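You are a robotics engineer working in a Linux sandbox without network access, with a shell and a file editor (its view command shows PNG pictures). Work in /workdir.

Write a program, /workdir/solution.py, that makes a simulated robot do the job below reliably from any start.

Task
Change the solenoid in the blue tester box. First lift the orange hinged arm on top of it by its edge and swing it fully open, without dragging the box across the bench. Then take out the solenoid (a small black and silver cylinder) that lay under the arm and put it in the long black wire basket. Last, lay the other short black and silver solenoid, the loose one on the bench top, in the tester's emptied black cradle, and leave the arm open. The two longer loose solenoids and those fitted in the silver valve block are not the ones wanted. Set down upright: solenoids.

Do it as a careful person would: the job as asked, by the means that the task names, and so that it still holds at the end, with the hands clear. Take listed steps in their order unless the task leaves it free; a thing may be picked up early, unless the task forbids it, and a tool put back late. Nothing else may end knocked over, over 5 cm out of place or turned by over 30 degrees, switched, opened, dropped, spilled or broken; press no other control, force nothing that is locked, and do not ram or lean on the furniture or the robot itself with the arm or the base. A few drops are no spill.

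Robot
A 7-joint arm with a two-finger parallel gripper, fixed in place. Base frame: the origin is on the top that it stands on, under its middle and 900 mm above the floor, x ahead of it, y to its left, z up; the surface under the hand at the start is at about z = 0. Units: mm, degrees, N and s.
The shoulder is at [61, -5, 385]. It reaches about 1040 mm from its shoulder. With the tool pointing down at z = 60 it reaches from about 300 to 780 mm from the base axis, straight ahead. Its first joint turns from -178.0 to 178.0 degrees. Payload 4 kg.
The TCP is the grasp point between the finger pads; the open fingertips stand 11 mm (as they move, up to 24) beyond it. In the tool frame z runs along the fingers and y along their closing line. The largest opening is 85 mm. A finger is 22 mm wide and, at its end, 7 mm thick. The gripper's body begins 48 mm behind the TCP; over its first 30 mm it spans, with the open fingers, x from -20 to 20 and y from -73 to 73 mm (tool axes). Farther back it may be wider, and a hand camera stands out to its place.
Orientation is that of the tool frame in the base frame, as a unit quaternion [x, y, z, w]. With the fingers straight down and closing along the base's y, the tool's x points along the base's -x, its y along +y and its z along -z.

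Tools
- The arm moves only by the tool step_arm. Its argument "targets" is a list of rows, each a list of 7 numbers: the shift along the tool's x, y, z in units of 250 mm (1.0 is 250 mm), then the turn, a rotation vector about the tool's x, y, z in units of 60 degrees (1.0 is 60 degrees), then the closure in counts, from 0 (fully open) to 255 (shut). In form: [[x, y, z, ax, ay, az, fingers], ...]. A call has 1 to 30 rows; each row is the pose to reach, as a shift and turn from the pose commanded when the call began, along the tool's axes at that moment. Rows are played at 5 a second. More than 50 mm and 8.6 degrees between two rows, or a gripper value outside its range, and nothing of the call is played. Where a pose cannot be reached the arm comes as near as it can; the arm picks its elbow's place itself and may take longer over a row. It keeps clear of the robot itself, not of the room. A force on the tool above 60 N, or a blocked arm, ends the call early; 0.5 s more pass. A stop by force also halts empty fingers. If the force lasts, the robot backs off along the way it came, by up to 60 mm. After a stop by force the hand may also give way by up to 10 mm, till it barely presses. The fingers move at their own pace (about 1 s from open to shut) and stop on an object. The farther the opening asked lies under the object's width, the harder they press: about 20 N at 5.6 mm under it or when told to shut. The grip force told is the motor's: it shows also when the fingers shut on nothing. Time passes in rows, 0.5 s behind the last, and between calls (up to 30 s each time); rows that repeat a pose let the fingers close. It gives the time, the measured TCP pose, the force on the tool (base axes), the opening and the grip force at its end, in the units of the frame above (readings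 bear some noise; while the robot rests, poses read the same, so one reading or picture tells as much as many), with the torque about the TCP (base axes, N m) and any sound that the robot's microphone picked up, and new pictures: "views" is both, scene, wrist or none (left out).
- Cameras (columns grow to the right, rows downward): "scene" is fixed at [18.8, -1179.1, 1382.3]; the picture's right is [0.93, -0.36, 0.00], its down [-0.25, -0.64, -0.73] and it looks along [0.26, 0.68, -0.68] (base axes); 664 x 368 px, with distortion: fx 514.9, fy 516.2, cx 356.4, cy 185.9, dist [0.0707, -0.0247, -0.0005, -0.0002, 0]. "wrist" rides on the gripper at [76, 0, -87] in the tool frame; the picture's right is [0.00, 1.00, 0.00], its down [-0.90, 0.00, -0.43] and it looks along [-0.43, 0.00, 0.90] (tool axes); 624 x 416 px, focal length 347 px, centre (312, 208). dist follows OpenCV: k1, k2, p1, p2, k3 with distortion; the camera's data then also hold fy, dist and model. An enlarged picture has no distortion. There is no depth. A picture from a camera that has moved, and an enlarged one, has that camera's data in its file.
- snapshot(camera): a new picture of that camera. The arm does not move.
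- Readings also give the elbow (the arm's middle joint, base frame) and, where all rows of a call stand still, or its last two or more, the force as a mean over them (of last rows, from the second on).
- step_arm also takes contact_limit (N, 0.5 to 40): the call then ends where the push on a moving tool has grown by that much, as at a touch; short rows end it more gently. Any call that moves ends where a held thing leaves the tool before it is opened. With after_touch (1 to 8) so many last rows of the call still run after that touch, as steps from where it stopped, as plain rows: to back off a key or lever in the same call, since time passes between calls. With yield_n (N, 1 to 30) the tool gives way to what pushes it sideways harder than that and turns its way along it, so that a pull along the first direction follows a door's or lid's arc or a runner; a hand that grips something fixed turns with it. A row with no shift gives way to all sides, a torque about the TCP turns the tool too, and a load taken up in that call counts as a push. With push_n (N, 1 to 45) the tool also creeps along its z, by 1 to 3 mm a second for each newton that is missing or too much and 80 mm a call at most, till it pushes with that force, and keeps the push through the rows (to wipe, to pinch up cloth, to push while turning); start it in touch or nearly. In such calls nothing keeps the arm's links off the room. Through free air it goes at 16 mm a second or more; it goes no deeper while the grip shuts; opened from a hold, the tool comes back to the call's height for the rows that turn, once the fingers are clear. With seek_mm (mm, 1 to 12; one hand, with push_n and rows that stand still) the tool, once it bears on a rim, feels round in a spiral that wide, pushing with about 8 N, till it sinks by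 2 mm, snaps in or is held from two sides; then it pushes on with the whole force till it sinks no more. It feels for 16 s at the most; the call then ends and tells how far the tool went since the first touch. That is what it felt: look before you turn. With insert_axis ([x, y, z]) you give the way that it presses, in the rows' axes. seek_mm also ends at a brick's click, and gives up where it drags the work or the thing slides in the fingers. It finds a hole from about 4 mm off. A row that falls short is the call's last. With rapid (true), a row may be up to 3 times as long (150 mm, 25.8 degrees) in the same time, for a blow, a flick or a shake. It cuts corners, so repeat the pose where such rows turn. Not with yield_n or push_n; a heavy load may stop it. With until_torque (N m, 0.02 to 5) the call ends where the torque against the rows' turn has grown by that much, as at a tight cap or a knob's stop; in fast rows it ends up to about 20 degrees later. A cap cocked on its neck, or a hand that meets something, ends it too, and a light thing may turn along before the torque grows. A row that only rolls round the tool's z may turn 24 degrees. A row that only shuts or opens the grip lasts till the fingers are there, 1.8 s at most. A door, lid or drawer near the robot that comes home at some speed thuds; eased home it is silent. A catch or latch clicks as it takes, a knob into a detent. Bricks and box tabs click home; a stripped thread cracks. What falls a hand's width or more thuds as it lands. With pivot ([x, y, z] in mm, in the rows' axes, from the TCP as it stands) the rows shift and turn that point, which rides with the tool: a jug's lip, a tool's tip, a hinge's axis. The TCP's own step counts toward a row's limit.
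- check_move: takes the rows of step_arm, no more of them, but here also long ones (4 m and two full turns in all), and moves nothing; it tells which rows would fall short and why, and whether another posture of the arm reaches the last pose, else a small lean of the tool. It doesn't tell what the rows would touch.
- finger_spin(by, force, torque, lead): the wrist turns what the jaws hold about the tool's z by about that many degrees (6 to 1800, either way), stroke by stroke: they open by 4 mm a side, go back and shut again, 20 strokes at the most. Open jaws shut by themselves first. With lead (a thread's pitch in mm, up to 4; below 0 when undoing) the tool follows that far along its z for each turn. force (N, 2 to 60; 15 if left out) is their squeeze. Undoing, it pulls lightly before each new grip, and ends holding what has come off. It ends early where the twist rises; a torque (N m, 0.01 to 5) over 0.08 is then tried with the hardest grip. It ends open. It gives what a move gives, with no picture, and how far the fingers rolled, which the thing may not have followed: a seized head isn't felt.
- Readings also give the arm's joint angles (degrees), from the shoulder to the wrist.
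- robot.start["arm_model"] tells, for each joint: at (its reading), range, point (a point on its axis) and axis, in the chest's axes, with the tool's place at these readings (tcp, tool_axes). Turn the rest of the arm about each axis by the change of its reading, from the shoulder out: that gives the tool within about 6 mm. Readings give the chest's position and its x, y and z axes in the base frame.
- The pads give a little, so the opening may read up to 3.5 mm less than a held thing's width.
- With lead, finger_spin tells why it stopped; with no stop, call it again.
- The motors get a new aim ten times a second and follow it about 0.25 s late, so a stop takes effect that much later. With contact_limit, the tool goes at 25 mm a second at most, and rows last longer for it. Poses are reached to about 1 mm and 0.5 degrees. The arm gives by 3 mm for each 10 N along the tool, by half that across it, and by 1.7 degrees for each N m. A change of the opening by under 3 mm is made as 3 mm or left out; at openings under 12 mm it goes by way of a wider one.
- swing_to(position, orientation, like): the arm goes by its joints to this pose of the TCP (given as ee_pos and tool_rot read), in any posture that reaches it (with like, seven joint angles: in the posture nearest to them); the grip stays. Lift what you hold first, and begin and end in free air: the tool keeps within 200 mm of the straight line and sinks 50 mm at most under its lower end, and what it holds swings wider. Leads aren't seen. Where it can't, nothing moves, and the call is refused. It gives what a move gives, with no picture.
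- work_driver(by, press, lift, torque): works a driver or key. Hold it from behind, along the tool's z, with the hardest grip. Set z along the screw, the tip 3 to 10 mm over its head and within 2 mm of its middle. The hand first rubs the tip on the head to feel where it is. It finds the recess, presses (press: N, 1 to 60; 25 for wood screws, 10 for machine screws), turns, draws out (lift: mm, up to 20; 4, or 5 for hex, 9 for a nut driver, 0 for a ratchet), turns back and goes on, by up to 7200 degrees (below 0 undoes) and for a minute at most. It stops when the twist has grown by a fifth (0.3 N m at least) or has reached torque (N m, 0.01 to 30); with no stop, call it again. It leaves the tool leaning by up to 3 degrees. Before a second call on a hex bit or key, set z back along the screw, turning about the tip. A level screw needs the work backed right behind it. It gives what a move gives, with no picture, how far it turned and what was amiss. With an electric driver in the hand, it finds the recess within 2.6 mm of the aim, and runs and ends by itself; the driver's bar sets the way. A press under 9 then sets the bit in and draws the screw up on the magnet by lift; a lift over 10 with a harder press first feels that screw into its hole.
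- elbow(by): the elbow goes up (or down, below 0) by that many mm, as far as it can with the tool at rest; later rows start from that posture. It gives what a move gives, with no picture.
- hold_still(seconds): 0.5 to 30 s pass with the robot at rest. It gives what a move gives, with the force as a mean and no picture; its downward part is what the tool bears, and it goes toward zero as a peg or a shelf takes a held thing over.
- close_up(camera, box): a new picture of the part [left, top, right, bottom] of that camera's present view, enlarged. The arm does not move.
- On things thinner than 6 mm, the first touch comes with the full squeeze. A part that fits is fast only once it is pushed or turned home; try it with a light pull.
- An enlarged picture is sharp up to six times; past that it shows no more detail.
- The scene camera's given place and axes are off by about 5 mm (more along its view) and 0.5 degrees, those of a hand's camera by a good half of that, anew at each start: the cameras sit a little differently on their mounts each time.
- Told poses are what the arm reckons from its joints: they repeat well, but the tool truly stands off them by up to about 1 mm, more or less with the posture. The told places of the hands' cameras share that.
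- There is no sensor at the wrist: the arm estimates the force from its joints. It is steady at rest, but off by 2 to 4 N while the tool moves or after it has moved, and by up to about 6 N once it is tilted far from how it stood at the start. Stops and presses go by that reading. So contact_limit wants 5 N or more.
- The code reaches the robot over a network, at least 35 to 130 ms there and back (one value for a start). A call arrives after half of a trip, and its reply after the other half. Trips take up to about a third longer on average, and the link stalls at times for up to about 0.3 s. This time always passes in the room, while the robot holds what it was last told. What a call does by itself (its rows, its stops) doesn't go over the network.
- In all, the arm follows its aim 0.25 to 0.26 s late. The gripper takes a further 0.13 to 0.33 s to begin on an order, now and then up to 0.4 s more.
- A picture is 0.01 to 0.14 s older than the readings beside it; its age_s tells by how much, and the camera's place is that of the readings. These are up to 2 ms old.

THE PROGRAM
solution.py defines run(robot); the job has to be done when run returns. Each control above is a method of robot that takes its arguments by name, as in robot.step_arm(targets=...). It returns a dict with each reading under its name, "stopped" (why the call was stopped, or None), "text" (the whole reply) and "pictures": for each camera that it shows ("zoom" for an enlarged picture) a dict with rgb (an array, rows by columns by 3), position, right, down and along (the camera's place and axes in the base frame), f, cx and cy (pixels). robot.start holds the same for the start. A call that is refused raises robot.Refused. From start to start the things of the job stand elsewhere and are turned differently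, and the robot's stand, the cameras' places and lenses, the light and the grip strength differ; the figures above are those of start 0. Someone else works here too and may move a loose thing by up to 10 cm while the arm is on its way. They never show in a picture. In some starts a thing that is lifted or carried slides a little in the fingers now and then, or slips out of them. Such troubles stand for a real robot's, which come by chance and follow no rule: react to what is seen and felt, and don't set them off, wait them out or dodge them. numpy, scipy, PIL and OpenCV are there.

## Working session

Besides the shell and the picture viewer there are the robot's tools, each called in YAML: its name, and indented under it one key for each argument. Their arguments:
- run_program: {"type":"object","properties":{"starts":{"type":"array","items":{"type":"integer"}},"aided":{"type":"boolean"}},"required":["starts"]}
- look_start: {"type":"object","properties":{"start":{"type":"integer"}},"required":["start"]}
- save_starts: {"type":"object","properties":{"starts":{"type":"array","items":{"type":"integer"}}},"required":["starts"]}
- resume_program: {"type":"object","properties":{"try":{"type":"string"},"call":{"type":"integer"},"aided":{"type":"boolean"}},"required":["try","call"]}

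Start 0 reads:
time_s: 0.0
ee_pos: [395.6, 234.5, 454.8]
tool_rot: [0.0, 1.0, 0.0, 0.0]
force: [0.0, 0.0, 0.0]
wrist_torque: [0.0, 0.0, 0.0]
grip_width: 85.3
grasp_force: 0.0
joint angles: [15.6, 15.1, -25.8, 81.5, 6.5, 84.9, 138.8]
elbow: [165.1, 22.8, 792.0]
chest position: [0.0, 0.1, 384.9]
chest axes: [[1.0, 0.0004, 0.0], [-0.0004, 1.0, 0.0], [0.0, 0.0, 1.0]]
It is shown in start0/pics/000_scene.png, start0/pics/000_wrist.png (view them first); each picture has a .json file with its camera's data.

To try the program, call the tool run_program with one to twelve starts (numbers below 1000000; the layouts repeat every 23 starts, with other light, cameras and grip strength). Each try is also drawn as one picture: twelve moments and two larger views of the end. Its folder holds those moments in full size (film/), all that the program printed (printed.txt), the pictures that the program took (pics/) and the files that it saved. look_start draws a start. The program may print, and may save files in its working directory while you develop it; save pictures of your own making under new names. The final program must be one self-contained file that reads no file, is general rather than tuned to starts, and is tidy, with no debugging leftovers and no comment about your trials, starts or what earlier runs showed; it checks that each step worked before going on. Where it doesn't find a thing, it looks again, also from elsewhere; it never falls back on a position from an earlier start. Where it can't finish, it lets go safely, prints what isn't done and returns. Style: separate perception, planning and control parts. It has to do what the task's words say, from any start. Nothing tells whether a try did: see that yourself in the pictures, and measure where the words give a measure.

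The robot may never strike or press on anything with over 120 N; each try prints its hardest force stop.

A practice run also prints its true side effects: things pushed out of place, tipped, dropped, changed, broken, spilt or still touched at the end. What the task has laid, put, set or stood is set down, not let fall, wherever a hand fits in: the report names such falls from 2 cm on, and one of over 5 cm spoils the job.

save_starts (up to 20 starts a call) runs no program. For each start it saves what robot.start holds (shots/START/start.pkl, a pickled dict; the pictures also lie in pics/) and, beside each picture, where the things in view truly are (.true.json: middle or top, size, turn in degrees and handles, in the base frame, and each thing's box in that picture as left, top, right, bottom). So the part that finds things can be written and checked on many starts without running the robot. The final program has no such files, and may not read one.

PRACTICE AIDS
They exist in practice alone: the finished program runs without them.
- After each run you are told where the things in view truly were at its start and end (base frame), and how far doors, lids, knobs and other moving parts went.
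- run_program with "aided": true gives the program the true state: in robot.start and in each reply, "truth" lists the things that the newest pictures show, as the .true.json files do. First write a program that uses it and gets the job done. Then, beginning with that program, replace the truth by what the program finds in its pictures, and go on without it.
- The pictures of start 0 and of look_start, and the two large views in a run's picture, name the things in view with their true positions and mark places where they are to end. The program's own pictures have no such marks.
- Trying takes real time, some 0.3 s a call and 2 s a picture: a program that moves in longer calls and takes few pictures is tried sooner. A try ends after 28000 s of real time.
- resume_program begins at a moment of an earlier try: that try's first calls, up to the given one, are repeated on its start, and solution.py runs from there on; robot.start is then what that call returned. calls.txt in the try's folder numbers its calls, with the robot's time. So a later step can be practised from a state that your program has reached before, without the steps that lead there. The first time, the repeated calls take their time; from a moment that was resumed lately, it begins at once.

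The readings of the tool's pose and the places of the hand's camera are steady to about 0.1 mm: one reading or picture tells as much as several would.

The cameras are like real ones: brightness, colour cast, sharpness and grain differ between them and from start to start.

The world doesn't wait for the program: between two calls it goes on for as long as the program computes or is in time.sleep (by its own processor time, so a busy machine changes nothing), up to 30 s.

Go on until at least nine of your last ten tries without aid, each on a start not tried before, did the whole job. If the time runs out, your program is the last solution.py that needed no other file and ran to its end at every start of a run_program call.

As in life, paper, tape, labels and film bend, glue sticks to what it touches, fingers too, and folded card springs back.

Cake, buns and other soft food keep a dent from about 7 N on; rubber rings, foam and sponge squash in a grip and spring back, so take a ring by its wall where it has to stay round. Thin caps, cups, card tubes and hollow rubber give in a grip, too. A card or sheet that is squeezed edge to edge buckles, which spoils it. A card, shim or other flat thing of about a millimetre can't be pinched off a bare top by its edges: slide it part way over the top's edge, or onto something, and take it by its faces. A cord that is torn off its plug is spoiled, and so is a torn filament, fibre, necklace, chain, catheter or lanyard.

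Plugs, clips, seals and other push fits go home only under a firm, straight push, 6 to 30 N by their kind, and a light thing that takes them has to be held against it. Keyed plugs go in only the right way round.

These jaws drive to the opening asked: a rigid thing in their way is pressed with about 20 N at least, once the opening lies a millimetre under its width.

```bash
cd /workdir; ls -laR . | head -50; cat start0/pics/*.json; nproc; free -g; python3 -c "import cv2, numpy, scipy; print(cv2.__version__, numpy.__version__, scipy.__version__)"; pip list 2>/dev/null
```

```text
.:
total 16
drwxr-xr-x  4 agent agent 4096 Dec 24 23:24 .
drwxr-xr-x 22 root  root  4096 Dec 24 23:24 ..
drwxr-xr-x  2 agent agent 4096 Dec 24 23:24 pics
drwxr-xr-x  3 agent agent 4096 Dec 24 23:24 start0

./pics:
total 8
drwxr-xr-x 2 agent agent 4096 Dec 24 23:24 .
drwxr-xr-x 4 agent agent 4096 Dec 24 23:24 ..

./start0:
total 12
drwxr-xr-x 3 agent agent 4096 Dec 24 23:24 .
drwxr-xr-x 4 agent agent 4096 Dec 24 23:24 ..
drwxr-xr-x 2 agent agent 4096 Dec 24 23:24 pics

./start0/pics:
total 868
drwxr-xr-x 2 agent agent   4096 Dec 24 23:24 .
drwxr-xr-x 3 agent agent   4096 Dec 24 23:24 ..
-rw-r--r-- 1 agent agent    274 Jan  1  1970 000_scene.json
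-rw-r--r-- 1 agent agent 419303 Jan  1  1970 000_scene.png
-rw-r--r-- 1 agent agent    191 Jan  1  1970 000_wrist.json
-rw-r--r-- 1 agent agent 449690 Jan  1  1970 000_wrist.png
{"position": [18.8, -1179.1, 1382.3], "right": [0.9326, -0.361, 0.0], "down": [-0.2467, -0.6373, -0.73], "along": [0.2635, 0.6808, -0.6834], "f": 514.9, "cx": 356.4, "cy": 185.9, "fy": 516.2, "dist": [0.0707, -0.0247, -0.0005, -0.0002, 0], "model": "radial", "age_s": 0.041}{"position": [319.8, 235.0, 541.4], "right": [-0.001, 1.0, 0.0004], "down": [0.9025, 0.0007, 0.4308], "along": [0.4308, 0.0007, -0.9025], "f": 346.6, "cx": 312.0, "cy": 208.0, "age_s": 0.017}2
               total        used        free      shared  buff/cache   available
Mem:               3           0           3           0           0           3
Swap:              0           0           0
4.12.0 2.3.5 1.16.1
```

View /workdir/start0/pics/000_scene.png

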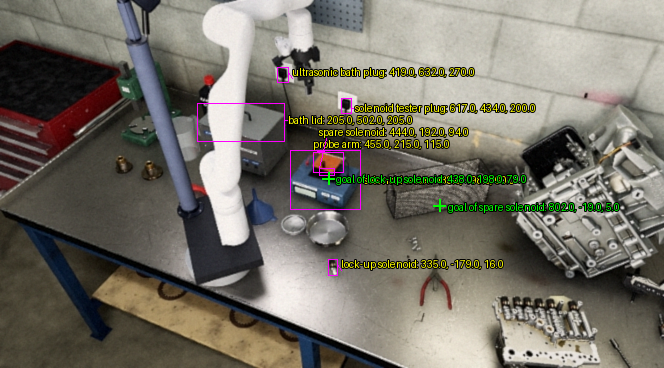

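View /workdir/start0/pics/000_wrist.png

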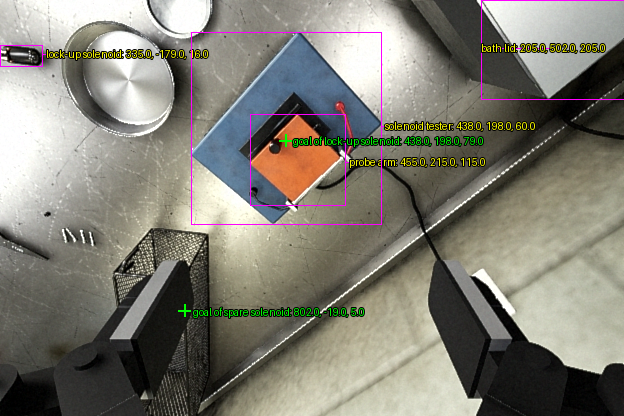

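save_starts:
  starts: [0,1,2,3,4,5,6,7,8,9,10,11,12,13,14,15,16,17,18,19]

```text
shots/0: start.pkl, pics/000_scene.true.json, pics/000_wrist.true.json
shots/1: start.pkl, pics/000_scene.true.json, pics/000_wrist.true.json
shots/2: start.pkl, pics/000_scene.true.json, pics/000_wrist.true.json
shots/3: start.pkl, pics/000_scene.true.json, pics/000_wrist.true.json
shots/4: start.pkl, pics/000_scene.true.json, pics/000_wrist.true.json
shots/5: start.pkl, pics/000_scene.true.json, pics/000_wrist.true.json
shots/6: start.pkl, pics/000_scene.true.json, pics/000_wrist.true.json
shots/7: start.pkl, pics/000_scene.true.json, pics/000_wrist.true.json
shots/8: start.pkl, pics/000_scene.true.json, pics/000_wrist.true.json
shots/9: start.pkl, pics/000_scene.true.json, pics/000_wrist.true.json
shots/10: start.pkl, pics/000_scene.true.json, pics/000_wrist.true.json
shots/11: start.pkl, pics/000_scene.true.json, pics/000_wrist.true.json
shots/12: start.pkl, pics/000_scene.true.json, pics/000_wrist.true.json
shots/13: start.pkl, pics/000_scene.true.json, pics/000_wrist.true.json
shots/14: start.pkl, pics/000_scene.true.json, pics/000_wrist.true.json
shots/15: start.pkl, pics/000_scene.true.json, pics/000_wrist.true.json
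shots/16: start.pkl, pics/000_scene.true.json, pics/000_wrist.true.json
shots/17: start.pkl, pics/000_scene.true.json, pics/000_wrist.true.json
shots/18: start.pkl, pics/000_scene.true.json, pics/000_wrist.true.json
shots/19: start.pkl, pics/000_scene.true.json, pics/000_wrist.true.json
```

```bash
cd /workdir; ls -la shots/0 shots/0/pics; cat shots/0/pics/*.true.json; python3 -c "
import pickle
d=pickle.load(open('shots/0/start.pkl','rb'))
for k,v in d.items():
    if k=='pictures':
        for c,p in v.items():
            print(c,{kk:(vv if kk!='rgb' else vv.shape) for kk,vv in p.items()})
    else: print(k,v)
"
```

```text
shots/0:
total 1492
drwxr-xr-x  3 agent agent    4096 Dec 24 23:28 .
drwxr-xr-x 22 agent agent    4096 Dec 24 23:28 ..
drwxr-xr-x  2 agent agent    4096 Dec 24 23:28 pics
-rw-r--r--  1 agent agent 1514600 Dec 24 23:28 start.pkl

shots/0/pics:
total 872
drwxr-xr-x 2 agent agent   4096 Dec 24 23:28 .
drwxr-xr-x 3 agent agent   4096 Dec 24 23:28 ..
-rw-r--r-- 1 agent agent    274 Jan  1  1970 000_scene.json
-rw-r--r-- 1 agent agent 413633 Jan  1  1970 000_scene.png
-rw-r--r-- 1 agent agent   1491 Jan  1  1970 000_scene.true.json
-rw-r--r-- 1 agent agent    191 Jan  1  1970 000_wrist.json
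-rw-r--r-- 1 agent agent 452717 Jan  1  1970 000_wrist.png
-rw-r--r-- 1 agent agent   1398 Jan  1  1970 000_wrist.true.json
{"time_s": 0.0, "things": [{"name": "probe arm", "centre": [455.0, 215.0, 115.0], "handles": [[432.0, 192.0, 133.0]], "moves": "turns", "axis": [-0.71, 0.71, 0.0], "pivot": [484.0, 244.0, 113.0], "now": 0.1, "shut_open": [-9.0, 106.0], "box": [313, 152, 343, 172]}, {"name": "spare solenoid", "centre": [444.0, 192.0, 94.0], "size": [51.0, 24.0, 31.0], "yaw": -45.0, "tilt": 0, "foot_top_z": [79.0, 110.0], "box": [319, 168, 334, 175]}, {"name": "mesh basket", "top": [802.0, -19.0, 5.0], "size": [340.0, 82.0], "yaw": 173.0}, {"name": "lock-up solenoid", "centre": [335.0, -179.0, 16.0], "size": [54.0, 24.0, 31.0], "yaw": -96.0, "tilt": 0, "foot_top_z": [0.0, 31.0], "box": [328, 259, 337, 275]}, {"name": "tester cradle", "top": [438.0, 198.0, 79.0], "size": [96.0, 30.0], "yaw": -45.0}, {"name": "solenoid tester", "centre": [438.0, 198.0, 60.0], "size": [220.0, 160.0, 119.0], "yaw": -45.0, "tilt": 0, "foot_top_z": [0.0, 119.0], "box": [290, 150, 360, 209]}, {"name": "solenoid tester plug", "centre": [617.0, 434.0, 200.0], "size": [36.0, 40.0, 43.0], "yaw": -45.0, "tilt": 90, "foot_top_z": [180.0, 220.0], "box": [341, 98, 351, 113]}, {"name": "bath lid", "centre": [205.0, 502.0, 205.0], "size": [276.0, 186.0, 44.0], "yaw": -45.0, "tilt": 0, "foot_top_z": [183.0, 227.0], "box": [197, 103, 284, 141]}, {"name": "ultrasonic bath plug", "centre": [419.0, 632.0, 270.0], "size": [36.0, 40.0, 43.0], "yaw": -45.0, "tilt": 90, "foot_top_z": [250.0, 290.0], "box": [277, 67, 288, 82]}]}{"time_s": 0.0, "things": [{"name": "probe arm", "centre": [455.0, 215.0, 115.0], "handles": [[432.0, 192.0, 133.0]], "moves": "turns", "axis": [-0.71, 0.71, 0.0], "pivot": [484.0, 244.0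, 113.0], "now": 0.1, "shut_open": [-9.0, 106.0], "box": [250, 114, 345, 205]}, {"name": "spare solenoid", "centre": [444.0, 192.0, 94.0], "size": [51.0, 24.0, 31.0], "yaw": -45.0, "tilt": 0, "foot_top_z": [79.0, 110.0]}, {"name": "mesh basket", "top": [802.0, -19.0, 5.0], "size": [340.0, 82.0], "yaw": 173.0}, {"name": "lock-up solenoid", "centre": [335.0, -179.0, 16.0], "size": [54.0, 24.0, 31.0], "yaw": -96.0, "tilt": 0, "foot_top_z": [0.0, 31.0], "box": [0, 45, 42, 66]}, {"name": "tester cradle", "top": [438.0, 198.0, 79.0], "size": [96.0, 30.0], "yaw": -45.0}, {"name": "solenoid tester", "centre": [438.0, 198.0, 60.0], "size": [220.0, 160.0, 119.0], "yaw": -45.0, "tilt": 0, "foot_top_z": [0.0, 119.0], "box": [191, 32, 381, 224]}, {"name": "solenoid tester plug", "centre": [617.0, 434.0, 200.0], "size": [36.0, 40.0, 43.0], "yaw": -45.0, "tilt": 90, "foot_top_z": [180.0, 220.0]}, {"name": "bath lid", "centre": [205.0, 502.0, 205.0], "size": [276.0, 186.0, 44.0], "yaw": -45.0, "tilt": 0, "foot_top_z": [183.0, 227.0], "box": [481, 0, 624, 99]}, {"name": "ultrasonic bath plug", "centre": [419.0, 632.0, 270.0], "size": [36.0, 40.0, 43.0], "yaw": -45.0, "tilt": 90, "foot_top_z": [250.0, 290.0]}]}stopped None
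text time_s: 0.0
ee_pos: [395.6, 234.5, 454.8]
tool_rot: [0.0, 1.0, 0.0, 0.0]
force: [0.0, 0.0, 0.0]
wrist_torque: [0.0, 0.0, 0.0]
grip_width: 85.3
grasp_force: 0.0
joint angles: [15.6, 15.1, -25.8, 81.5, 6.5, 84.9, 138.8]
elbow: [165.1, 22.8, 792.0]
chest position: [0.0, 0.1, 384.9]
chest axes: [[1.0, 0.0004, 0.0], [-0.0004, 1.0, 0.0], [0.0, 0.0, 1.0]]
time_s 0.0
ee_pos [395.6, 234.5, 454.8]
tool_rot [0.0, 1.0, 0.0, 0.0]
force [0.0, 0.0, 0.0]
wrist_torque [0.0, 0.0, 0.0]
grip_width 85.3
grasp_force 0.0
joint angles [15.6, 15.1, -25.8, 81.5, 6.5, 84.9, 138.8]
elbow [165.1, 22.8, 792.0]
chest position [0.0, 0.1, 384.9]
chest axes [[1.0, 0.0004, 0.0], [-0.0004, 1.0, 0.0], [0.0, 0.0, 1.0]]
scene {'position': array([   18.8, -1179.1,  1382.3]), 'right': array([ 0.9326, -0.361 ,  0.    ]), 'down': array([-0.2467, -0.6373, -0.73  ]), 'along': array([ 0.2635,  0.6808, -0.6834]), 'f': 514.9, 'cx': 356.4, 'cy': 185.9, 'fy': 516.2, 'dist': array([ 0.0707, -0.0247, -0.0005, -0.0002,  0.    ]), 'model': 'radial', 'age_s': 0.041, 'rgb': (368, 664, 3)}
wrist {'position': array([319.8, 235. , 541.4]), 'right': array([-1.e-03,  1.e+00,  4.e-04]), 'down': array([9.025e-01, 7.000e-04, 4.308e-01]), 'along': array([ 4.308e-01,  7.000e-04, -9.025e-01]), 'f': 346.6, 'cx': 312.0, 'cy': 208.0, 'age_s': 0.017, 'rgb': (416, 624, 3)}
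arm_model {'at': [15.6, 15.11, -25.81, 81.53, 6.53, 84.88, 138.8], 'range': [[-175.0, 175.0], [-126.0, 126.0], [-175.0, 175.0], [2.0, 145.0], [-175.0, 175.0], [-117.0, 117.0], [-175.0, 175.0]], 'point': [[60.0, 0.0, -128.3], [61.4, -5.2, 0.0], [116.0, 3.4, 203.1], [164.7, 23.0, 407.0], [316.7, 164.6, 389.0], [395.9, 234.2, 379.5], [395.7, 234.3, 212.0]], 'axis': [[0.0, 0.0, 1.0], [-0.2689, 0.9632, 0.0], [-0.251, -0.0701, -0.9654], [-0.647, 0.754, 0.1135], [-0.7491, -0.6563, 0.0899], [-0.659, 0.7521, 0.0003], [0.0007, 0.0002, 1.0]], 'slides': [False, False, False, False, False, False, False], 'tcp': [395.6, 234.3, 70.0], 'tool_axes': [[-1.0, -0.0004, 0.0007], [-0.0004, 1.0, -0.0002], [-0.0007, -0.0002, -1.0]]}
```

save_starts:
  starts: [20,21,22,23,24,25,26,27,28,29,30,31,32,33,34,35,36,37,38,39]

```text
shots/20: start.pkl, pics/000_scene.true.json, pics/000_wrist.true.json
shots/21: start.pkl, pics/000_scene.true.json, pics/000_wrist.true.json
shots/22: start.pkl, pics/000_scene.true.json, pics/000_wrist.true.json
shots/23: start.pkl, pics/000_scene.true.json, pics/000_wrist.true.json
shots/24: start.pkl, pics/000_scene.true.json, pics/000_wrist.true.json
shots/25: start.pkl, pics/000_scene.true.json, pics/000_wrist.true.json
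shots/26: start.pkl, pics/000_scene.true.json, pics/000_wrist.true.json
shots/27: start.pkl, pics/000_scene.true.json, pics/000_wrist.true.json
shots/28: start.pkl, pics/000_scene.true.json, pics/000_wrist.true.json
shots/29: start.pkl, pics/000_scene.true.json, pics/000_wrist.true.json
shots/30: start.pkl, pics/000_scene.true.json, pics/000_wrist.true.json
shots/31: start.pkl, pics/000_scene.true.json, pics/000_wrist.true.json
shots/32: start.pkl, pics/000_scene.true.json, pics/000_wrist.true.json
shots/33: start.pkl, pics/000_scene.true.json, pics/000_wrist.true.json
shots/34: start.pkl, pics/000_scene.true.json, pics/000_wrist.true.json
shots/35: start.pkl, pics/000_scene.true.json, pics/000_wrist.true.json
shots/36: start.pkl, pics/000_scene.true.json, pics/000_wrist.true.json
shots/37: start.pkl, pics/000_scene.true.json, pics/000_wrist.true.json
shots/38: start.pkl, pics/000_scene.true.json, pics/000_wrist.true.json
shots/39: start.pkl, pics/000_scene.true.json, pics/000_wrist.true.json
```

```bash
cd /workdir; cat > summ.py <<'E'
import pickle, json, sys, numpy as np
for s in range(40):
    d=pickle.load(open(f'shots/{s}/start.pkl','rb'))
    T={}
    for c in ('scene','wrist'):
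        for t in json.load(open(f'shots/{s}/pics/000_{c}.true.json'))['things']: T.setdefault(t['name'],t)
    print('==',s,d['ee_pos'],d['tool_rot'],d['joint angles'],'cam',d['scene']['position'],d['scene']['along'],d['scene']['f'],d['scene']['rgb'].shape,d['wrist']['f'],d['wrist']['rgb'].shape)
    for n,t in T.items():
        if 'plug' in n: continue
        print('   ',n,{k:v for k,v in t.items() if k not in('name','box','moves','foot_top_z')})
E
python3 summ.py | head -190
```

```text
Traceback (most recent call last):
  File "/workdir/summ.py", line 7, in <module>
    print('==',s,d['ee_pos'],d['tool_rot'],d['joint angles'],'cam',d['scene']['position'],d['scene']['along'],d['scene']['f'],d['scene']['rgb'].shape,d['wrist']['f'],d['wrist']['rgb'].shape)
                                                                   ~^^^^^^^^^
KeyError: 'scene'
```

```bash
cd /workdir; sed -i "s/d\['scene'\]/d['pictures']['scene']/g; s/d\['wrist'\]/d['pictures']['wrist']/g" summ.py; python3 summ.py | head -185
```

```text
== 0 [395.6, 234.5, 454.8] [0.0, 1.0, 0.0, 0.0] [15.6, 15.1, -25.8, 81.5, 6.5, 84.9, 138.8] cam [   18.8 -1179.1  1382.3] [ 0.2635  0.6808 -0.6834] 514.9 (368, 664, 3) 346.6 (416, 624, 3)
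    probe arm {'centre': [455.0, 215.0, 115.0], 'handles': [[432.0, 192.0, 133.0]], 'axis': [-0.71, 0.71, 0.0], 'pivot': [484.0, 244.0, 113.0], 'now': 0.1, 'shut_open': [-9.0, 106.0]}
    spare solenoid {'centre': [444.0, 192.0, 94.0], 'size': [51.0, 24.0, 31.0], 'yaw': -45.0, 'tilt': 0}
    mesh basket {'top': [802.0, -19.0, 5.0], 'size': [340.0, 82.0], 'yaw': 173.0}
    lock-up solenoid {'centre': [335.0, -179.0, 16.0], 'size': [54.0, 24.0, 31.0], 'yaw': -96.0, 'tilt': 0}
    tester cradle {'top': [438.0, 198.0, 79.0], 'size': [96.0, 30.0], 'yaw': -45.0}
    solenoid tester {'centre': [438.0, 198.0, 60.0], 'size': [220.0, 160.0, 119.0], 'yaw': -45.0, 'tilt': 0}
    bath lid {'centre': [205.0, 502.0, 205.0], 'size': [276.0, 186.0, 44.0], 'yaw': -45.0, 'tilt': 0}
== 1 [494.4, -193.5, 362.4] [-0.001, 1.0, 0.0, 0.001] [0.0, 27.3, 37.9, 83.9, -17.0, 74.6, -140.5] cam [ 136.5 -827.3  947.7] [ 0.314   0.615  -0.7233] 382.0 (368, 664, 3) 346.6 (416, 624, 3)
    probe arm {'centre': [526.0, 74.0, 115.0], 'handles': [[503.0, 50.0, 133.0]], 'axis': [-0.71, 0.71, 0.0], 'pivot': [555.0, 103.0, 113.0], 'now': 0.1, 'shut_open': [-9.0, 106.0]}
    spare solenoid {'centre': [515.0, 51.0, 94.0], 'size': [51.0, 24.0, 31.0], 'yaw': -45.0, 'tilt': 0}
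    mesh basket {'top': [868.0, -75.0, 5.0], 'size': [340.0, 82.0], 'yaw': -57.0}
    lock-up solenoid {'centre': [219.0, -417.0, 16.0], 'size': [54.0, 24.0, 31.0], 'yaw': -57.0, 'tilt': 0}
    tester cradle {'top': [509.0, 57.0, 79.0], 'size': [96.0, 30.0], 'yaw': -45.0}
    solenoid tester {'centre': [509.0, 57.0, 60.0], 'size': [220.0, 160.0, 119.0], 'yaw': -45.0, 'tilt': 0}
    steel parts dish {'centre': [438.0, -170.0, 21.0], 'size': [150.0, 146.0, 42.0], 'yaw': -45.0, 'tilt': 0}
    test key {'centre': [509.0, -57.0, 35.0], 'handles': [[507.0, -58.0, 35.0]], 'axis': [0.71, 0.71, 0.0], 'now': -0.0, 'shut_open': [0.0, 2.0]}
    tester on key {'centre': [480.0, -29.0, 35.0], 'handles': [[479.0, -30.0, 35.0]], 'axis': [0.71, 0.71, 0.0], 'now': -0.0, 'shut_open': [0.0, 2.0]}
    servo cover {'centre': [339.0, -85.0, 6.0], 'size': [90.0, 90.0, 12.0], 'yaw': -45.0, 'tilt': 0}
    spacer sleeve {'centre': [659.0, -364.0, 4.0], 'size': [8.0, 8.0, 7.0], 'yaw': -45.0, 'tilt': 0}
    valve body bolt {'centre': [708.0, -300.0, 4.0], 'size': [27.0, 8.0, 8.0], 'yaw': 175.0, 'tilt': 10}
== 2 [543.2, -14.3, 357.7] [0.0, 1.0, 0.0, 0.0] [27.9, 31.1, 49.0, 83.1, -23.6, 76.6, -157.4] cam [ 426.7 -845.1  884.5] [ 0.1541  0.7376 -0.6574] 514.9 (368, 664, 3) 346.6 (416, 624, 3)
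    probe arm {'centre': [526.0, 74.0, 115.0], 'handles': [[503.0, 50.0, 133.0]], 'axis': [-0.71, 0.71, 0.0], 'pivot': [555.0, 103.0, 113.0], 'now': 0.1, 'shut_open': [-9.0, 106.0]}
    spare solenoid {'centre': [515.0, 51.0, 94.0], 'size': [51.0, 24.0, 31.0], 'yaw': -45.0, 'tilt': 0}
    mesh basket {'top': [920.0, -75.0, 5.0], 'size': [340.0, 82.0], 'yaw': -38.0}
    lock-up solenoid {'centre': [302.0, -225.0, 16.0], 'size': [54.0, 24.0, 31.0], 'yaw': 80.0, 'tilt': 0}
    tester cradle {'top': [509.0, 57.0, 79.0], 'size': [96.0, 30.0], 'yaw': -45.0}
    solenoid tester {'centre': [509.0, 57.0, 60.0], 'size': [220.0, 160.0, 119.0], 'yaw': -45.0, 'tilt': 0}
    test key {'centre': [509.0, -57.0, 35.0], 'handles': [[507.0, -58.0, 35.0]], 'axis': [0.71, 0.71, 0.0], 'now': -0.0, 'shut_open': [0.0, 2.0]}
    tester on key {'centre': [480.0, -29.0, 35.0], 'handles': [[479.0, -30.0, 35.0]], 'axis': [0.71, 0.71, 0.0], 'now': -0.0, 'shut_open': [0.0, 2.0]}
    steel parts dish {'centre': [438.0, -170.0, 21.0], 'size': [150.0, 146.0, 42.0], 'yaw': -45.0, 'tilt': 0}
    solenoid tester cord {'centre': [628.0, 229.0, 38.0], 'corners': [[681.0, 286.0, 106.0], [655.0, 280.0, 5.0], [588.0, 93.0, 20.0], [594.0, 95.0, 17.0]], 'top_z': 170.0}
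    servo cover {'centre': [339.0, -85.0, 6.0], 'size': [90.0, 90.0, 12.0], 'yaw': -45.0, 'tilt': 0}
    funnel {'centre': [240.0, 14.0, 63.0], 'size': [135.0, 115.0, 125.0], 'yaw': -45.0, 'tilt': 0}
== 3 [398.4, -230.0, 416.7] [0.0, 1.0, 0.0, 0.0] [-14.3, 14.4, 26.4, 89.0, -6.5, 78.1, -138.7] cam [  455.9 -1243.1  1095.9] [ 0.1176  0.7729 -0.6235] 514.9 (368, 664, 3) 346.6 (416, 624, 3)
    probe arm {'centre': [562.0, 109.0, 115.0], 'handles': [[538.0, 86.0, 133.0]], 'axis': [-0.71, 0.71, 0.0], 'pivot': [590.0, 138.0, 113.0], 'now': 0.1, 'shut_open': [-9.0, 106.0]}
    spare solenoid {'centre': [550.0, 86.0, 94.0], 'size': [51.0, 24.0, 31.0], 'yaw': -45.0, 'tilt': 0}
    mesh basket {'top': [952.0, -55.0, 5.0], 'size': [340.0, 82.0], 'yaw': 149.0}
    lock-up solenoid {'centre': [218.0, -317.0, 16.0], 'size': [54.0, 24.0, 31.0], 'yaw': -9.0, 'tilt': 0}
    tester cradle {'top': [544.0, 92.0, 79.0], 'size': [96.0, 30.0], 'yaw': -45.0}
    solenoid tester {'centre': [544.0, 92.0, 60.0], 'size': [220.0, 160.0, 119.0], 'yaw': -45.0, 'tilt': 0}
    steel parts dish {'centre': [474.0, -134.0, 21.0], 'size': [150.0, 146.0, 42.0], 'yaw': -45.0, 'tilt': 0}
== 4 [441.4, -130.7, 454.2] [-0.001, 1.0, -0.001, 0.001] [-0.4, 12.5, 24.2, 84.3, -5.1, 84.2, -155.3] cam [ 663.6 -944.9  833.4] [-0.0059  0.8102 -0.5861] 514.9 (368, 664, 3) 346.6 (416, 624, 3)
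    probe arm {'centre': [597.0, 74.0, 115.0], 'handles': [[573.0, 50.0, 133.0]], 'axis': [-0.71, 0.71, 0.0], 'pivot': [626.0, 103.0, 113.0], 'now': 0.1, 'shut_open': [-9.0, 106.0]}
    spare solenoid {'centre': [586.0, 51.0, 94.0], 'size': [51.0, 24.0, 31.0], 'yaw': -45.0, 'tilt': 0}
    mesh basket {'top': [916.0, -106.0, 5.0], 'size': [340.0, 82.0], 'yaw': -30.0}
    lock-up solenoid {'centre': [294.0, -270.0, 16.0], 'size': [54.0, 24.0, 31.0], 'yaw': -81.0, 'tilt': 0}
    tester cradle {'top': [580.0, 57.0, 79.0], 'size': [96.0, 30.0], 'yaw': -45.0}
    solenoid tester {'centre': [580.0, 57.0, 60.0], 'size': [220.0, 160.0, 119.0], 'yaw': -45.0, 'tilt': 0}
    tester on key {'centre': [551.0, -29.0, 35.0], 'handles': [[550.0, -30.0, 35.0]], 'axis': [0.71, 0.71, 0.0], 'now': -0.0, 'shut_open': [0.0, 2.0]}
    test key {'centre': [579.0, -57.0, 35.0], 'handles': [[578.0, -58.0, 35.0]], 'axis': [0.71, 0.71, 0.0], 'now': -0.0, 'shut_open': [0.0, 2.0]}
    steel parts dish {'centre': [509.0, -170.0, 21.0], 'size': [150.0, 146.0, 42.0], 'yaw': -45.0, 'tilt': 0}
== 5 [444.1, -118.5, 419.2] [0.0, 1.0, 0.0, 0.001] [2.3, 13.2, 25.2, 89.9, -5.7, 78.1, -156.6] cam [ 200.2 -646.4  860.8] [ 0.2954  0.6864 -0.6645] 439.8 (368, 664, 3) 346.6 (416, 624, 3)
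    probe arm {'centre': [455.0, 215.0, 115.0], 'handles': [[432.0, 192.0, 133.0]], 'axis': [-0.71, 0.71, 0.0], 'pivot': [484.0, 244.0, 113.0], 'now': 0.1, 'shut_open': [-9.0, 106.0]}
    spare solenoid {'centre': [444.0, 192.0, 94.0], 'size': [51.0, 24.0, 31.0], 'yaw': -45.0, 'tilt': 0}
    mesh basket {'top': [875.0, 51.0, 5.0], 'size': [340.0, 82.0], 'yaw': -42.0}
    lock-up solenoid {'centre': [350.0, -166.0, 16.0], 'size': [54.0, 24.0, 31.0], 'yaw': -55.0, 'tilt': 0}
    tester cradle {'top': [438.0, 198.0, 79.0], 'size': [96.0, 30.0], 'yaw': -45.0}
    solenoid tester {'centre': [438.0, 198.0, 60.0], 'size': [220.0, 160.0, 119.0], 'yaw': -45.0, 'tilt': 0}
    steel parts dish {'centre': [368.0, -28.0, 21.0], 'size': [150.0, 146.0, 42.0], 'yaw': -45.0, 'tilt': 0}
    test key {'centre': [438.0, 84.0, 35.0], 'handles': [[437.0, 83.0, 35.0]], 'axis': [0.71, 0.71, 0.0], 'now': -0.0, 'shut_open': [0.0, 2.0]}
    tester on key {'centre': [410.0, 113.0, 35.0], 'handles': [[408.0, 112.0, 35.0]], 'axis': [0.71, 0.71, 0.0], 'now': -0.0, 'shut_open': [0.0, 2.0]}
== 6 [450.6, -214.3, 396.8] [0.0, 1.0, 0.0, 0.0] [-10.0, 20.3, 27.2, 85.1, -9.4, 76.9, -142.1] cam [  719.  -1031.1   720.7] [-0.0188  0.8777 -0.4788] 514.9 (368, 664, 3) 346.6 (416, 624, 3)
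    probe arm {'centre': [562.0, 38.0, 115.0], 'handles': [[538.0, 15.0, 133.0]], 'axis': [-0.71, 0.71, 0.0], 'pivot': [590.0, 67.0, 113.0], 'now': 0.1, 'shut_open': [-9.0, 106.0]}
    spare solenoid {'centre': [550.0, 15.0, 94.0], 'size': [51.0, 24.0, 31.0], 'yaw': -45.0, 'tilt': 0}
    lock-up solenoid {'centre': [321.0, -246.0, 16.0], 'size': [54.0, 24.0, 31.0], 'yaw': -54.0, 'tilt': 0}
    tester cradle {'top': [544.0, 21.0, 79.0], 'size': [96.0, 30.0], 'yaw': -45.0}
    solenoid tester {'centre': [544.0, 21.0, 60.0], 'size': [220.0, 160.0, 119.0], 'yaw': -45.0, 'tilt': 0}
    steel parts dish {'centre': [474.0, -205.0, 21.0], 'size': [150.0, 146.0, 42.0], 'yaw': -45.0, 'tilt': 0}
    test key {'centre': [544.0, -92.0, 35.0], 'handles': [[543.0, -94.0, 35.0]], 'axis': [0.71, 0.71, 0.0], 'now': -0.0, 'shut_open': [0.0, 2.0]}
    tester on key {'centre': [516.0, -64.0, 35.0], 'handles': [[514.0, -65.0, 35.0]], 'axis': [0.71, 0.71, 0.0], 'now': -0.0, 'shut_open': [0.0, 2.0]}
    servo cover {'centre': [375.0, -120.0, 6.0], 'size': [90.0, 90.0, 12.0], 'yaw': -45.0, 'tilt': 0}
== 7 [520.1, 61.3, 397.2] [0.0, 1.0, -0.001, 0.0] [-29.1, 36.4, -67.0, 79.1, 33.3, 85.7, 144.0] cam [ 212.3 -875.6  842.6] [ 0.3018  0.7281 -0.6155] 475.0 (368, 664, 3) 346.6 (416, 624, 3)
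    probe arm {'centre': [562.0, 109.0, 115.0], 'handles': [[538.0, 86.0, 133.0]], 'axis': [-0.71, 0.71, 0.0], 'pivot': [590.0, 138.0, 113.0], 'now': 0.1, 'shut_open': [-9.0, 106.0]}
    spare solenoid {'centre': [550.0, 86.0, 94.0], 'size': [51.0, 24.0, 31.0], 'yaw': -45.0, 'tilt': 0}
    mesh basket {'top': [890.0, -99.0, 5.0], 'size': [340.0, 82.0], 'yaw': -25.0}
    lock-up solenoid {'centre': [173.0, -226.0, 16.0], 'size': [54.0, 24.0, 31.0], 'yaw': 136.0, 'tilt': 0}
    tester cradle {'top': [544.0, 92.0, 79.0], 'size': [96.0, 30.0], 'yaw': -45.0}
    solenoid tester {'centre': [544.0, 92.0, 60.0], 'size': [220.0, 160.0, 119.0], 'yaw': -45.0, 'tilt': 0}
    tester on key {'centre': [516.0, 7.0, 35.0], 'handles': [[514.0, 6.0, 35.0]], 'axis': [0.71, 0.71, 0.0], 'now': -0.0, 'shut_open': [0.0, 2.0]}
    test key {'centre': [544.0, -22.0, 35.0], 'handles': [[543.0, -23.0, 35.0]], 'axis': [0.71, 0.71, 0.0], 'now': -0.0, 'shut_open': [0.0, 2.0]}
    servo cover {'centre': [375.0, -49.0, 6.0], 'size': [90.0, 90.0, 12.0], 'yaw': -45.0, 'tilt': 0}
    steel parts dish {'centre': [474.0, -134.0, 21.0], 'size': [150.0, 146.0, 42.0], 'yaw': -45.0, 'tilt': 0}
    solenoid tester cord {'centre': [664.0, 264.0, 38.0], 'corners': [[716.0, 321.0, 106.0], [691.0, 316.0, 5.0], [623.0, 128.0, 20.0], [629.0, 131.0, 17.0]], 'top_z': 170.0}
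    funnel {'centre': [276.0, 50.0, 63.0], 'size': [135.0, 115.0, 125.0], 'yaw': -45.0, 'tilt': 0}
    bath lid {'centre': [311.0, 396.0, 205.0], 'size': [276.0, 186.0, 44.0], 'yaw': -45.0, 'tilt': 0}
== 8 [341.8, 330.3, 427.2] [0.0, 1.0, 0.0, 0.0] [47.3, 17.2, -2.9, 82.0, 0.9, 80.8, 129.8] cam [  52.  -713.1  954.8] [ 0.4228  0.5834 -0.6935] 431.8 (368, 664, 3) 346.6 (416, 624, 3)
    probe arm {'centre': [526.0, 74.0, 115.0], 'handles': [[503.0, 50.0, 133.0]], 'axis': [-0.71, 0.71, 0.0], 'pivot': [555.0, 103.0, 113.0], 'now': 0.1, 'shut_open': [-9.0, 106.0]}
    spare solenoid {'centre': [515.0, 51.0, 94.0], 'size': [51.0, 24.0, 31.0], 'yaw': -45.0, 'tilt': 0}
    mesh basket {'top': [969.0, -99.0, 5.0], 'size': [340.0, 82.0], 'yaw': -46.0}
    lock-up solenoid {'centre': [216.0, -212.0, 16.0], 'size': [54.0, 24.0, 31.0], 'yaw': -36.0, 'tilt': 0}
    tester cradle {'top': [509.0, 57.0, 79.0], 'size': [96.0, 30.0], 'yaw': -45.0}
    solenoid tester {'centre': [509.0, 57.0, 60.0], 'size': [220.0, 160.0, 119.0], 'yaw': -45.0, 'tilt': 0}
    bath lid {'centre': [276.0, 361.0, 205.0], 'size': [276.0, 186.0, 44.0], 'yaw': -45.0, 'tilt': 0}
    ultrasonic bath {'centre': [276.0, 361.0, 93.0], 'size': [276.0, 186.0, 185.0], 'yaw': -45.0, 'tilt': 0}
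    bath start key {'centre': [252.0, 252.0, 45.0], 'handles': [[251.0, 251.0, 45.0]], 'axis': [0.71, 0.71, 0.0], 'now': -0.0, 'shut_open': [0.0, 2.0]}
    bath heat key {'centre': [280.0, 224.0, 45.0], 'handles': [[279.0, 222.0, 45.0]], 'axis': [0.71, 0.71, 0.0], 'now': -0.0, 'shut_open': [0.0, 2.0]}
    ultrasonic bath cord {'centre': [447.0, 474.0, 68.0], 'corners': [[481.0, 484.0, 234.0], [342.0, 427.0, 20.0], [348.0, 424.0, 17.0], [495.0, 467.0, 70.0]], 'top_z': 240.0}
== 9 [392.9, 211.2, 460.1] [0.0, 1.0, 0.0, 0.001] [5.4, 14.0, -35.3, 83.1, 8.1, 85.4, 139.5] cam [ 442.4 -640.6 1027.2] [ 0.1547  0.543  -0.8253] 473.8 (368, 664, 3) 346.6 (416, 624, 3)
    probe arm {'centre': [562.0, 109.0, 115.0], 'handles': [[538.0, 86.0, 133.0]], 'axis': [-0.71, 0.71, 0.0], 'pivot': [590.0, 138.0, 113.0], 'now': 0.1, 'shut_open': [-9.0, 106.0]}
    spare solenoid {'centre': [550.0, 86.0, 94.0], 'size': [51.0, 24.0, 31.0], 'yaw': -45.0, 'tilt': 0}
    mesh basket {'top': [914.0, -107.0, 5.0], 'size': [340.0, 82.0], 'yaw': 147.0}
    lock-up solenoid {'centre': [503.0, -326.0, 16.0], 'size': [54.0, 24.0, 31.0], 'yaw': -50.0, 'tilt': 0}
    tester cradle {'top': [544.0, 92.0, 79.0], 'size': [96.0, 30.0], 'yaw': -45.0}
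    solenoid tester {'centre': [544.0, 92.0, 60.0], 'size': [220.0, 160.0, 119.0], 'yaw': -45.0, 'tilt': 0}
    bath lid {'centre': [311.0, 396.0, 205.0], 'size': [276.0, 186.0, 44.0], 'yaw': -45.0, 'tilt': 0}
    bath heat key {'centre': [316.0, 259.0, 45.0], 'handles': [[314.0, 258.0, 45.0]], 'axis': [0.71, 0.71, 0.0], 'now': -0.0, 'shut_open': [0.0, 2.0]}
    bath start key {'centre': [287.0, 287.0, 45.0], 'handles': [[286.0, 286.0, 45.0]], 'axis': [0.71, 0.71, 0.0], 'now': -0.0, 'shut_open': [0.0, 2.0]}
== 10 [457.4, -48.5, 432.1] [0.0, 1.0, 0.0, 0.001] [120.3, -43.8, 79.2, 89.1, 43.4, 98.0, 142.4] cam [ -66.8 -800.7  827.5] [ 0.4598  0.6358 -0.6199] 386.8 (368, 664, 3) 346.6 (416, 624, 3)
    probe arm {'centre': [491.0, 109.0, 115.0], 'handles': [[467.0, 86.0, 133.0]], 'axis': [-0.71, 0.71, 0.0], 'pivot': [520.0, 138.0, 113.0], 'now': 0.1, 'shut_open': [-9.0, 106.0]}
    spare solenoid {'centre': [480.0, 86.0, 94.0], 'size': [51.0, 24.0, 31.0], 'yaw': -45.0, 'tilt': 0}
    lock-up solenoid {'centre': [187.0, -361.0, 16.0], 'size': [54.0, 24.0, 31.0], 'yaw': 38.0, 'tilt': 0}
    tester cradle {'top': [474.0, 92.0, 79.0], 'size': [96.0, 30.0], 'yaw': -45.0}
    solenoid tester {'centre': [474.0, 92.0, 60.0], 'size': [220.0, 160.0, 119.0], 'yaw': -45.0, 'tilt': 0}
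    test key {'centre': [473.0, -22.0, 35.0], 'handles': [[472.0, -23.0, 35.0]], 'axis': [0.71, 0.71, 0.0], 'now': -0.0, 'shut_open': [0.0, 2.0]}
    tester on key {'centre': [445.0, 7.0, 35.0], 'handles': [[444.0, 6.0, 35.0]], 'axis': [0.71, 0.71, 0.0], 'now': -0.0, 'shut_open': [0.0, 2.0]}
    steel parts dish {'centre': [403.0, -134.0, 21.0], 'size': [150.0, 146.0, 42.0], 'yaw': -45.0, 'tilt': 0}
== 11 [446.7, -309.3, 411.5] [-0.001, 1.0, 0.0, 0.0] [-24.2, 26.6, 24.4, 72.5, -10.7, 83.1, -132.4] cam [  748.6 -1511.1  1393.5] [-0.0563  0.7358 -0.6749] 514.9 (368, 664, 3) 346.6 (416, 624, 3)
    probe arm {'centre': [526.0, 74.0, 115.0], 'handles': [[503.0, 50.0, 133.0]], 'axis': [-0.71, 0.71, 0.0], 'pivot': [555.0, 103.0, 113.0], 'now': 0.1, 'shut_open': [-9.0, 106.0]}
    spare solenoid {'centre': [515.0, 51.0, 94.0], 'size': [51.0, 24.0, 31.0], 'yaw': -45.0, 'tilt': 0}
    lock-up solenoid {'centre': [346.0, -534.0, 16.0], 'size': [54.0, 24.0, 31.0], 'yaw': -33.0, 'tilt': 0}
    tester cradle {'top': [509.0, 57.0, 79.0], 'size': [96.0, 30.0], 'yaw': -45.0}
    solenoid tester {'centre': [509.0, 57.0, 60.0], 'size': [220.0, 160.0, 119.0], 'yaw': -45.0, 'tilt': 0}
    steel parts dish {'centre': [438.0, -170.0, 21.0], 'size': [150.0, 146.0, 42.0], 'yaw': -45.0, 'tilt': 0}
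== 12 [458.1, -43.5, 420.7] [0.001, 1.0, 0.0, 0.001] [120.8, -44.0, 80.2, 90.8, 43.5, 96.1, 141.5] cam [ 413.  -749.8 1002. ] [ 0.1421  0.62   -0.7717] 514.9 (368, 664, 3) 346.6 (416, 624, 3)
    probe arm {'centre': [526.0, 74.0, 115.0], 'handles': [[503.0, 50.0, 133.0]], 'axis': [-0.71, 0.71, 0.0], 'pivot': [555.0, 103.0, 113.0], 'now': 0.1, 'shut_open': [-9.0, 106.0]}
    spare solenoid {'centre': [515.0, 51.0, 94.0], 'size': [51.0, 24.0, 31.0], 'yaw': -45.0, 'tilt': 0}
    mesh basket {'top': [833.0, -171.0, 5.0], 'size': [340.0, 82.0], 'yaw': -59.0}
    lock-up solenoid {'centre': [218.0, -186.0, 16.0], 'size': [54.0, 24.0, 31.0], 'yaw': -138.0, 'tilt': 0}
    tester cradle {'top': [509.0, 57.0, 79.0], 'size': [96.0, 30.0], 'yaw': -45.0}
    solenoid tester {'centre': [509.0, 57.0, 60.0], 'size': [220.0, 160.0, 119.0], 'yaw': -45.0, 'tilt': 0}
    tester on key {'centre': [480.0, -29.0, 35.0], 'handles': [[479.0, -30.0, 35.0]], 'axis': [0.71, 0.71, 0.0], 'now': -0.0, 'shut_open': [0.0, 2.0]}
    test key {'centre': [509.0, -57.0, 35.0], 'handles': [[507.0, -58.0, 35.0]], 'axis': [0.71, 0.71, 0.0], 'now': -0.0, 'shut_open': [0.0, 2.0]}
    steel parts dish {'centre': [438.0, -170.0, 21.0], 'size': [150.0, 146.0, 42.0], 'yaw': -45.0, 'tilt': 0}
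    servo cover {'centre': [339.0, -85.0, 6.0], 'size': [90.0, 90.0, 12.0], 'yaw': -45.0, 'tilt': 0}
== 13 [352.5, -331.9, 378.7] [0.0, 1.0, -0.001, 0.001] [-44.8, 19.5, 5.6, 87.7, -2.0, 72.7, -129.3] cam [ 561.8 -899.6 1040.9] [ 0.0112  0.6654 -0.7464] 514.9 (368, 664, 3) 346.6 (416, 624, 3)
    probe arm {'centre': [562.0, 39.0, 115.0], 'handles': [[538.0, 15.0, 133.0]], 'axis': [-0.71, 0.71, 0.0], 'pivot': [590.0, 67.0, 113.0], 'now': 0.1, 'shut_open': [-9.0, 106.0]}
    spare solenoid {'centre': [550.0, 15.0, 94.0], 'size': [51.0, 24.0, 31.0], 'yaw': -45.0, 'tilt': 0}
    mesh basket {'top': [914.0, -174.0, 5.0], 'size': [340.0, 82.0], 'yaw': -30.0}
    lock-up solenoid {'centre': [202.0, -391.0, 16.0], 'size': [54.0, 24.0, 31.0], 'yaw': 91.0, 'tilt': 0}
    tester cradle {'top': [544.0, 21.0, 79.0], 'size': [96.0, 30.0], 'yaw': -45.0}
    solenoid tester {'centre': [544.0, 21.0, 60.0], 'size': [220.0, 160.0, 119.0], 'yaw': -45.0, 'tilt': 0}
    steel parts dish {'centre': [474.0, -205.0, 21.0], 'size': [150.0, 146.0, 42.0], 'yaw': -45.0, 'tilt': 0}
    servo cover {'centre': [375.0, -120.0, 6.0], 'size': [90.0, 90.0, 12.0], 'yaw': -45.0, 'tilt': 0}
== 14 [437.8, -305.3, 405.0] [0.0, 1.0, 0.0, 0.0] [-26.4, 25.1, 20.5, 75.6, -8.6, 80.9, -133.6] cam [ 533.3 -782.1  968.3] [ 0.0835  0.6401 -0.7637] 468.4 (368, 664, 3) 346.6 (416, 624, 3)
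    probe arm {'centre': [526.0, 74.0, 115.0], 'handles': [[503.0, 50.0, 133.0]], 'axis': [-0.71, 0.71, 0.0], 'pivot': [555.0, 103.0, 113.0], 'now': 0.1, 'shut_open': [-9.0, 106.0]}
    spare solenoid {'centre': [515.0, 51.0, 94.0], 'size': [51.0, 24.0, 31.0], 'yaw': -45.0, 'tilt': 0}
    mesh basket {'top': [875.0, -109.0, 5.0], 'size': [340.0, 82.0], 'yaw': 104.0}
    lock-up solenoid {'centre': [421.0, -365.0, 16.0], 'size': [54.0, 24.0, 31.0], 'yaw': 90.0, 'tilt': 0}
    tester cradle {'top': [509.0, 57.0, 79.0], 'size': [96.0, 30.0], 'yaw': -45.0}
    solenoid tester {'centre': [509.0, 57.0, 60.0], 'size': [220.0, 160.0, 119.0], 'yaw': -45.0, 'tilt': 0}
    steel parts dish {'centre': [438.0, -170.0, 21.0], 'size': [150.0, 146.0, 42.0], 'yaw': -45.0, 'tilt': 0}
== 15 [345.2, 304.2, 396.0] [0.0, 1.0, 0.0, 0.0] [44.0, 15.8, -3.6, 89.8, 1.0, 74.4, 132.2] cam [  381.4 -1051.7   790.8] [ 0.1048  0.8344 -0.5411] 514.9 (368, 664, 3) 346.6 (416, 624, 3)
    probe arm {'centre': [526.0, 74.0, 115.0], 'handles': [[503.0, 50.0, 133.0]], 'axis': [-0.71, 0.71, 0.0], 'pivot': [555.0, 103.0, 113.0], 'now': 0.1, 'shut_open': [-9.0, 106.0]}
    spare solenoid {'centre': [515.0, 51.0, 94.0], 'size': [51.0, 24.0, 31.0], 'yaw': -45.0, 'tilt': 0}
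    lock-up solenoid {'centre': [148.0, -318.0, 16.0], 'size': [54.0, 24.0, 31.0], 'yaw': 2.0, 'tilt': 0}
    tester cradle {'top': [509.0, 57.0, 79.0], 'size': [96.0, 30.0], 'yaw': -45.0}
    solenoid tester {'centre': [509.0, 57.0, 60.0], 'size': [220.0, 160.0, 119.0], 'yaw': -45.0, 'tilt': 0}
    bath lid {'centre': [276.0, 361.0, 205.0], 'size': [276.0, 186.0, 44.0], 'yaw': -45.0, 'tilt': 0}
    ultrasonic bath {'centre': [276.0, 361.0, 93.0], 'size': [276.0, 186.0, 185.0], 'yaw': -45.0, 'tilt': 0}
    bath heat key {'centre': [280.0, 224.0, 45.0], 'handles': [[279.0, 222.0, 45.0]], 'axis': [0.71, 0.71, 0.0], 'now': -0.0, 'shut_open': [0.0, 2.0]}
    bath start key {'centre': [252.0, 252.0, 45.0], 'handles': [[251.0, 251.0, 45.0]], 'axis': [0.71, 0.71, 0.0], 'now': -0.0, 'shut_open': [0.0, 2.0]}
    ultrasonic bath cord {'centre': [447.0, 474.0, 68.0], 'corners': [[481.0, 484.0, 234.0], [342.0, 427.0, 20.0], [348.0, 424.0, 17.0], [495.0, 467.0, 70.0]], 'top_z': 240.0}
    lid {'centre': [205.0, 629.0, 216.0], 'size': [40.0, 40.0, 22.0], 'yaw': -45.0, 'tilt': 0}
== 16 [349.3, 298.8, 354.8] [0.0, 1.0, 0.0, 0.0] [42.7, 17.6, -4.0, 95.2, 1.3, 67.2, 132.9] cam [  96.6 -640.4 1055.4] [ 0.3181  0.507  -0.8011] 365.8 (368, 664, 3) 346.6 (416, 624, 3)
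    probe arm {'centre': [456.0, 144.0, 115.0], 'handles': [[432.0, 121.0, 133.0]], 'axis': [-0.71, 0.71, 0.0], 'pivot': [484.0, 173.0, 113.0], 'now': 0.1, 'shut_open': [-9.0, 106.0]}
    spare solenoid {'centre': [444.0, 121.0, 94.0], 'size': [51.0, 24.0, 31.0], 'yaw': -45.0, 'tilt': 0}
    mesh basket {'top': [898.0, -28.0, 5.0], 'size': [340.0, 82.0], 'yaw': -46.0}
    lock-up solenoid {'centre': [269.0, -396.0, 16.0], 'size': [54.0, 24.0, 31.0], 'yaw': -16.0, 'tilt': 0}
    tester cradle {'top': [438.0, 127.0, 79.0], 'size': [96.0, 30.0], 'yaw': -45.0}
    solenoid tester {'centre': [438.0, 127.0, 60.0], 'size': [220.0, 160.0, 119.0], 'yaw': -45.0, 'tilt': 0}
    bath lid {'centre': [205.0, 431.0, 205.0], 'size': [276.0, 186.0, 44.0], 'yaw': -45.0, 'tilt': 0}
    ultrasonic bath {'centre': [205.0, 431.0, 93.0], 'size': [276.0, 186.0, 185.0], 'yaw': -45.0, 'tilt': 0}
    ultrasonic bath cord {'centre': [376.0, 544.0, 68.0], 'corners': [[410.0, 554.0, 234.0], [272.0, 498.0, 20.0], [277.0, 495.0, 17.0], [424.0, 538.0, 70.0]], 'top_z': 240.0}
    solenoid tester cord {'centre': [558.0, 299.0, 38.0], 'corners': [[611.0, 356.0, 106.0], [585.0, 351.0, 5.0], [517.0, 163.0, 20.0], [523.0, 166.0, 17.0]], 'top_z': 170.0}
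    funnel {'centre': [170.0, 85.0, 63.0], 'size': [135.0, 115.0, 125.0], 'yaw': -45.0, 'tilt': 0}
== 17 [456.2, -58.8, 399.9] [0.0, 1.0, 0.0, 0.0] [118.7, -45.9, 80.5, 93.8, 45.2, 94.1, 141.9] cam [  573.2 -1007.3   723.2] [ 0.059   0.871  -0.4877] 514.9 (368, 664, 3) 346.6 (416, 624, 3)
    probe arm {'centre': [526.0, 74.0, 115.0], 'handles': [[503.0, 50.0, 133.0]], 'axis': [-0.71, 0.71, 0.0], 'pivot': [555.0, 103.0, 113.0], 'now': 0.1, 'shut_open': [-9.0, 106.0]}
    spare solenoid {'centre': [515.0, 51.0, 94.0], 'size': [51.0, 24.0, 31.0], 'yaw': -45.0, 'tilt': 0}
    mesh basket {'top': [969.0, -99.0, 5.0], 'size': [340.0, 82.0], 'yaw': -46.0}
    lock-up solenoid {'centre': [327.0, -241.0, 16.0], 'size': [54.0, 24.0, 31.0], 'yaw': -25.0, 'tilt': 0}
    tester cradle {'top': [509.0, 57.0, 79.0], 'size': [96.0, 30.0], 'yaw': -45.0}
    solenoid tester {'centre': [509.0, 57.0, 60.0], 'size': [220.0, 160.0, 119.0], 'yaw': -45.0, 'tilt': 0}
    tester on key {'centre': [480.0, -29.0, 35.0], 'handles': [[479.0, -30.0, 35.0]], 'axis': [0.71, 0.71, 0.0], 'now': -0.0, 'shut_open': [0.0, 2.0]}
    test key {'centre': [509.0, -57.0, 35.0], 'handles': [[507.0, -58.0, 35.0]], 'axis': [0.71, 0.71, 0.0], 'now': -0.0, 'shut_open': [0.0, 2.0]}Traceback (most recent call last):
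  File "/workdir/summ.py", line 10, in <module>
    print('   ',n,{k:v for k,v in t.items() if k not in('name','box','moves','foot_top_z')})
    ~~~~~^^^^^^^^^^^^^^^^^^^^^^^^^^^^^^^^^^^^^^^^^^^^^^^^^^^^^^^^^^^^^^^^^^^^^^^^^^^^^^^^^^^
BrokenPipeError: [Errno 32] Broken pipe
```

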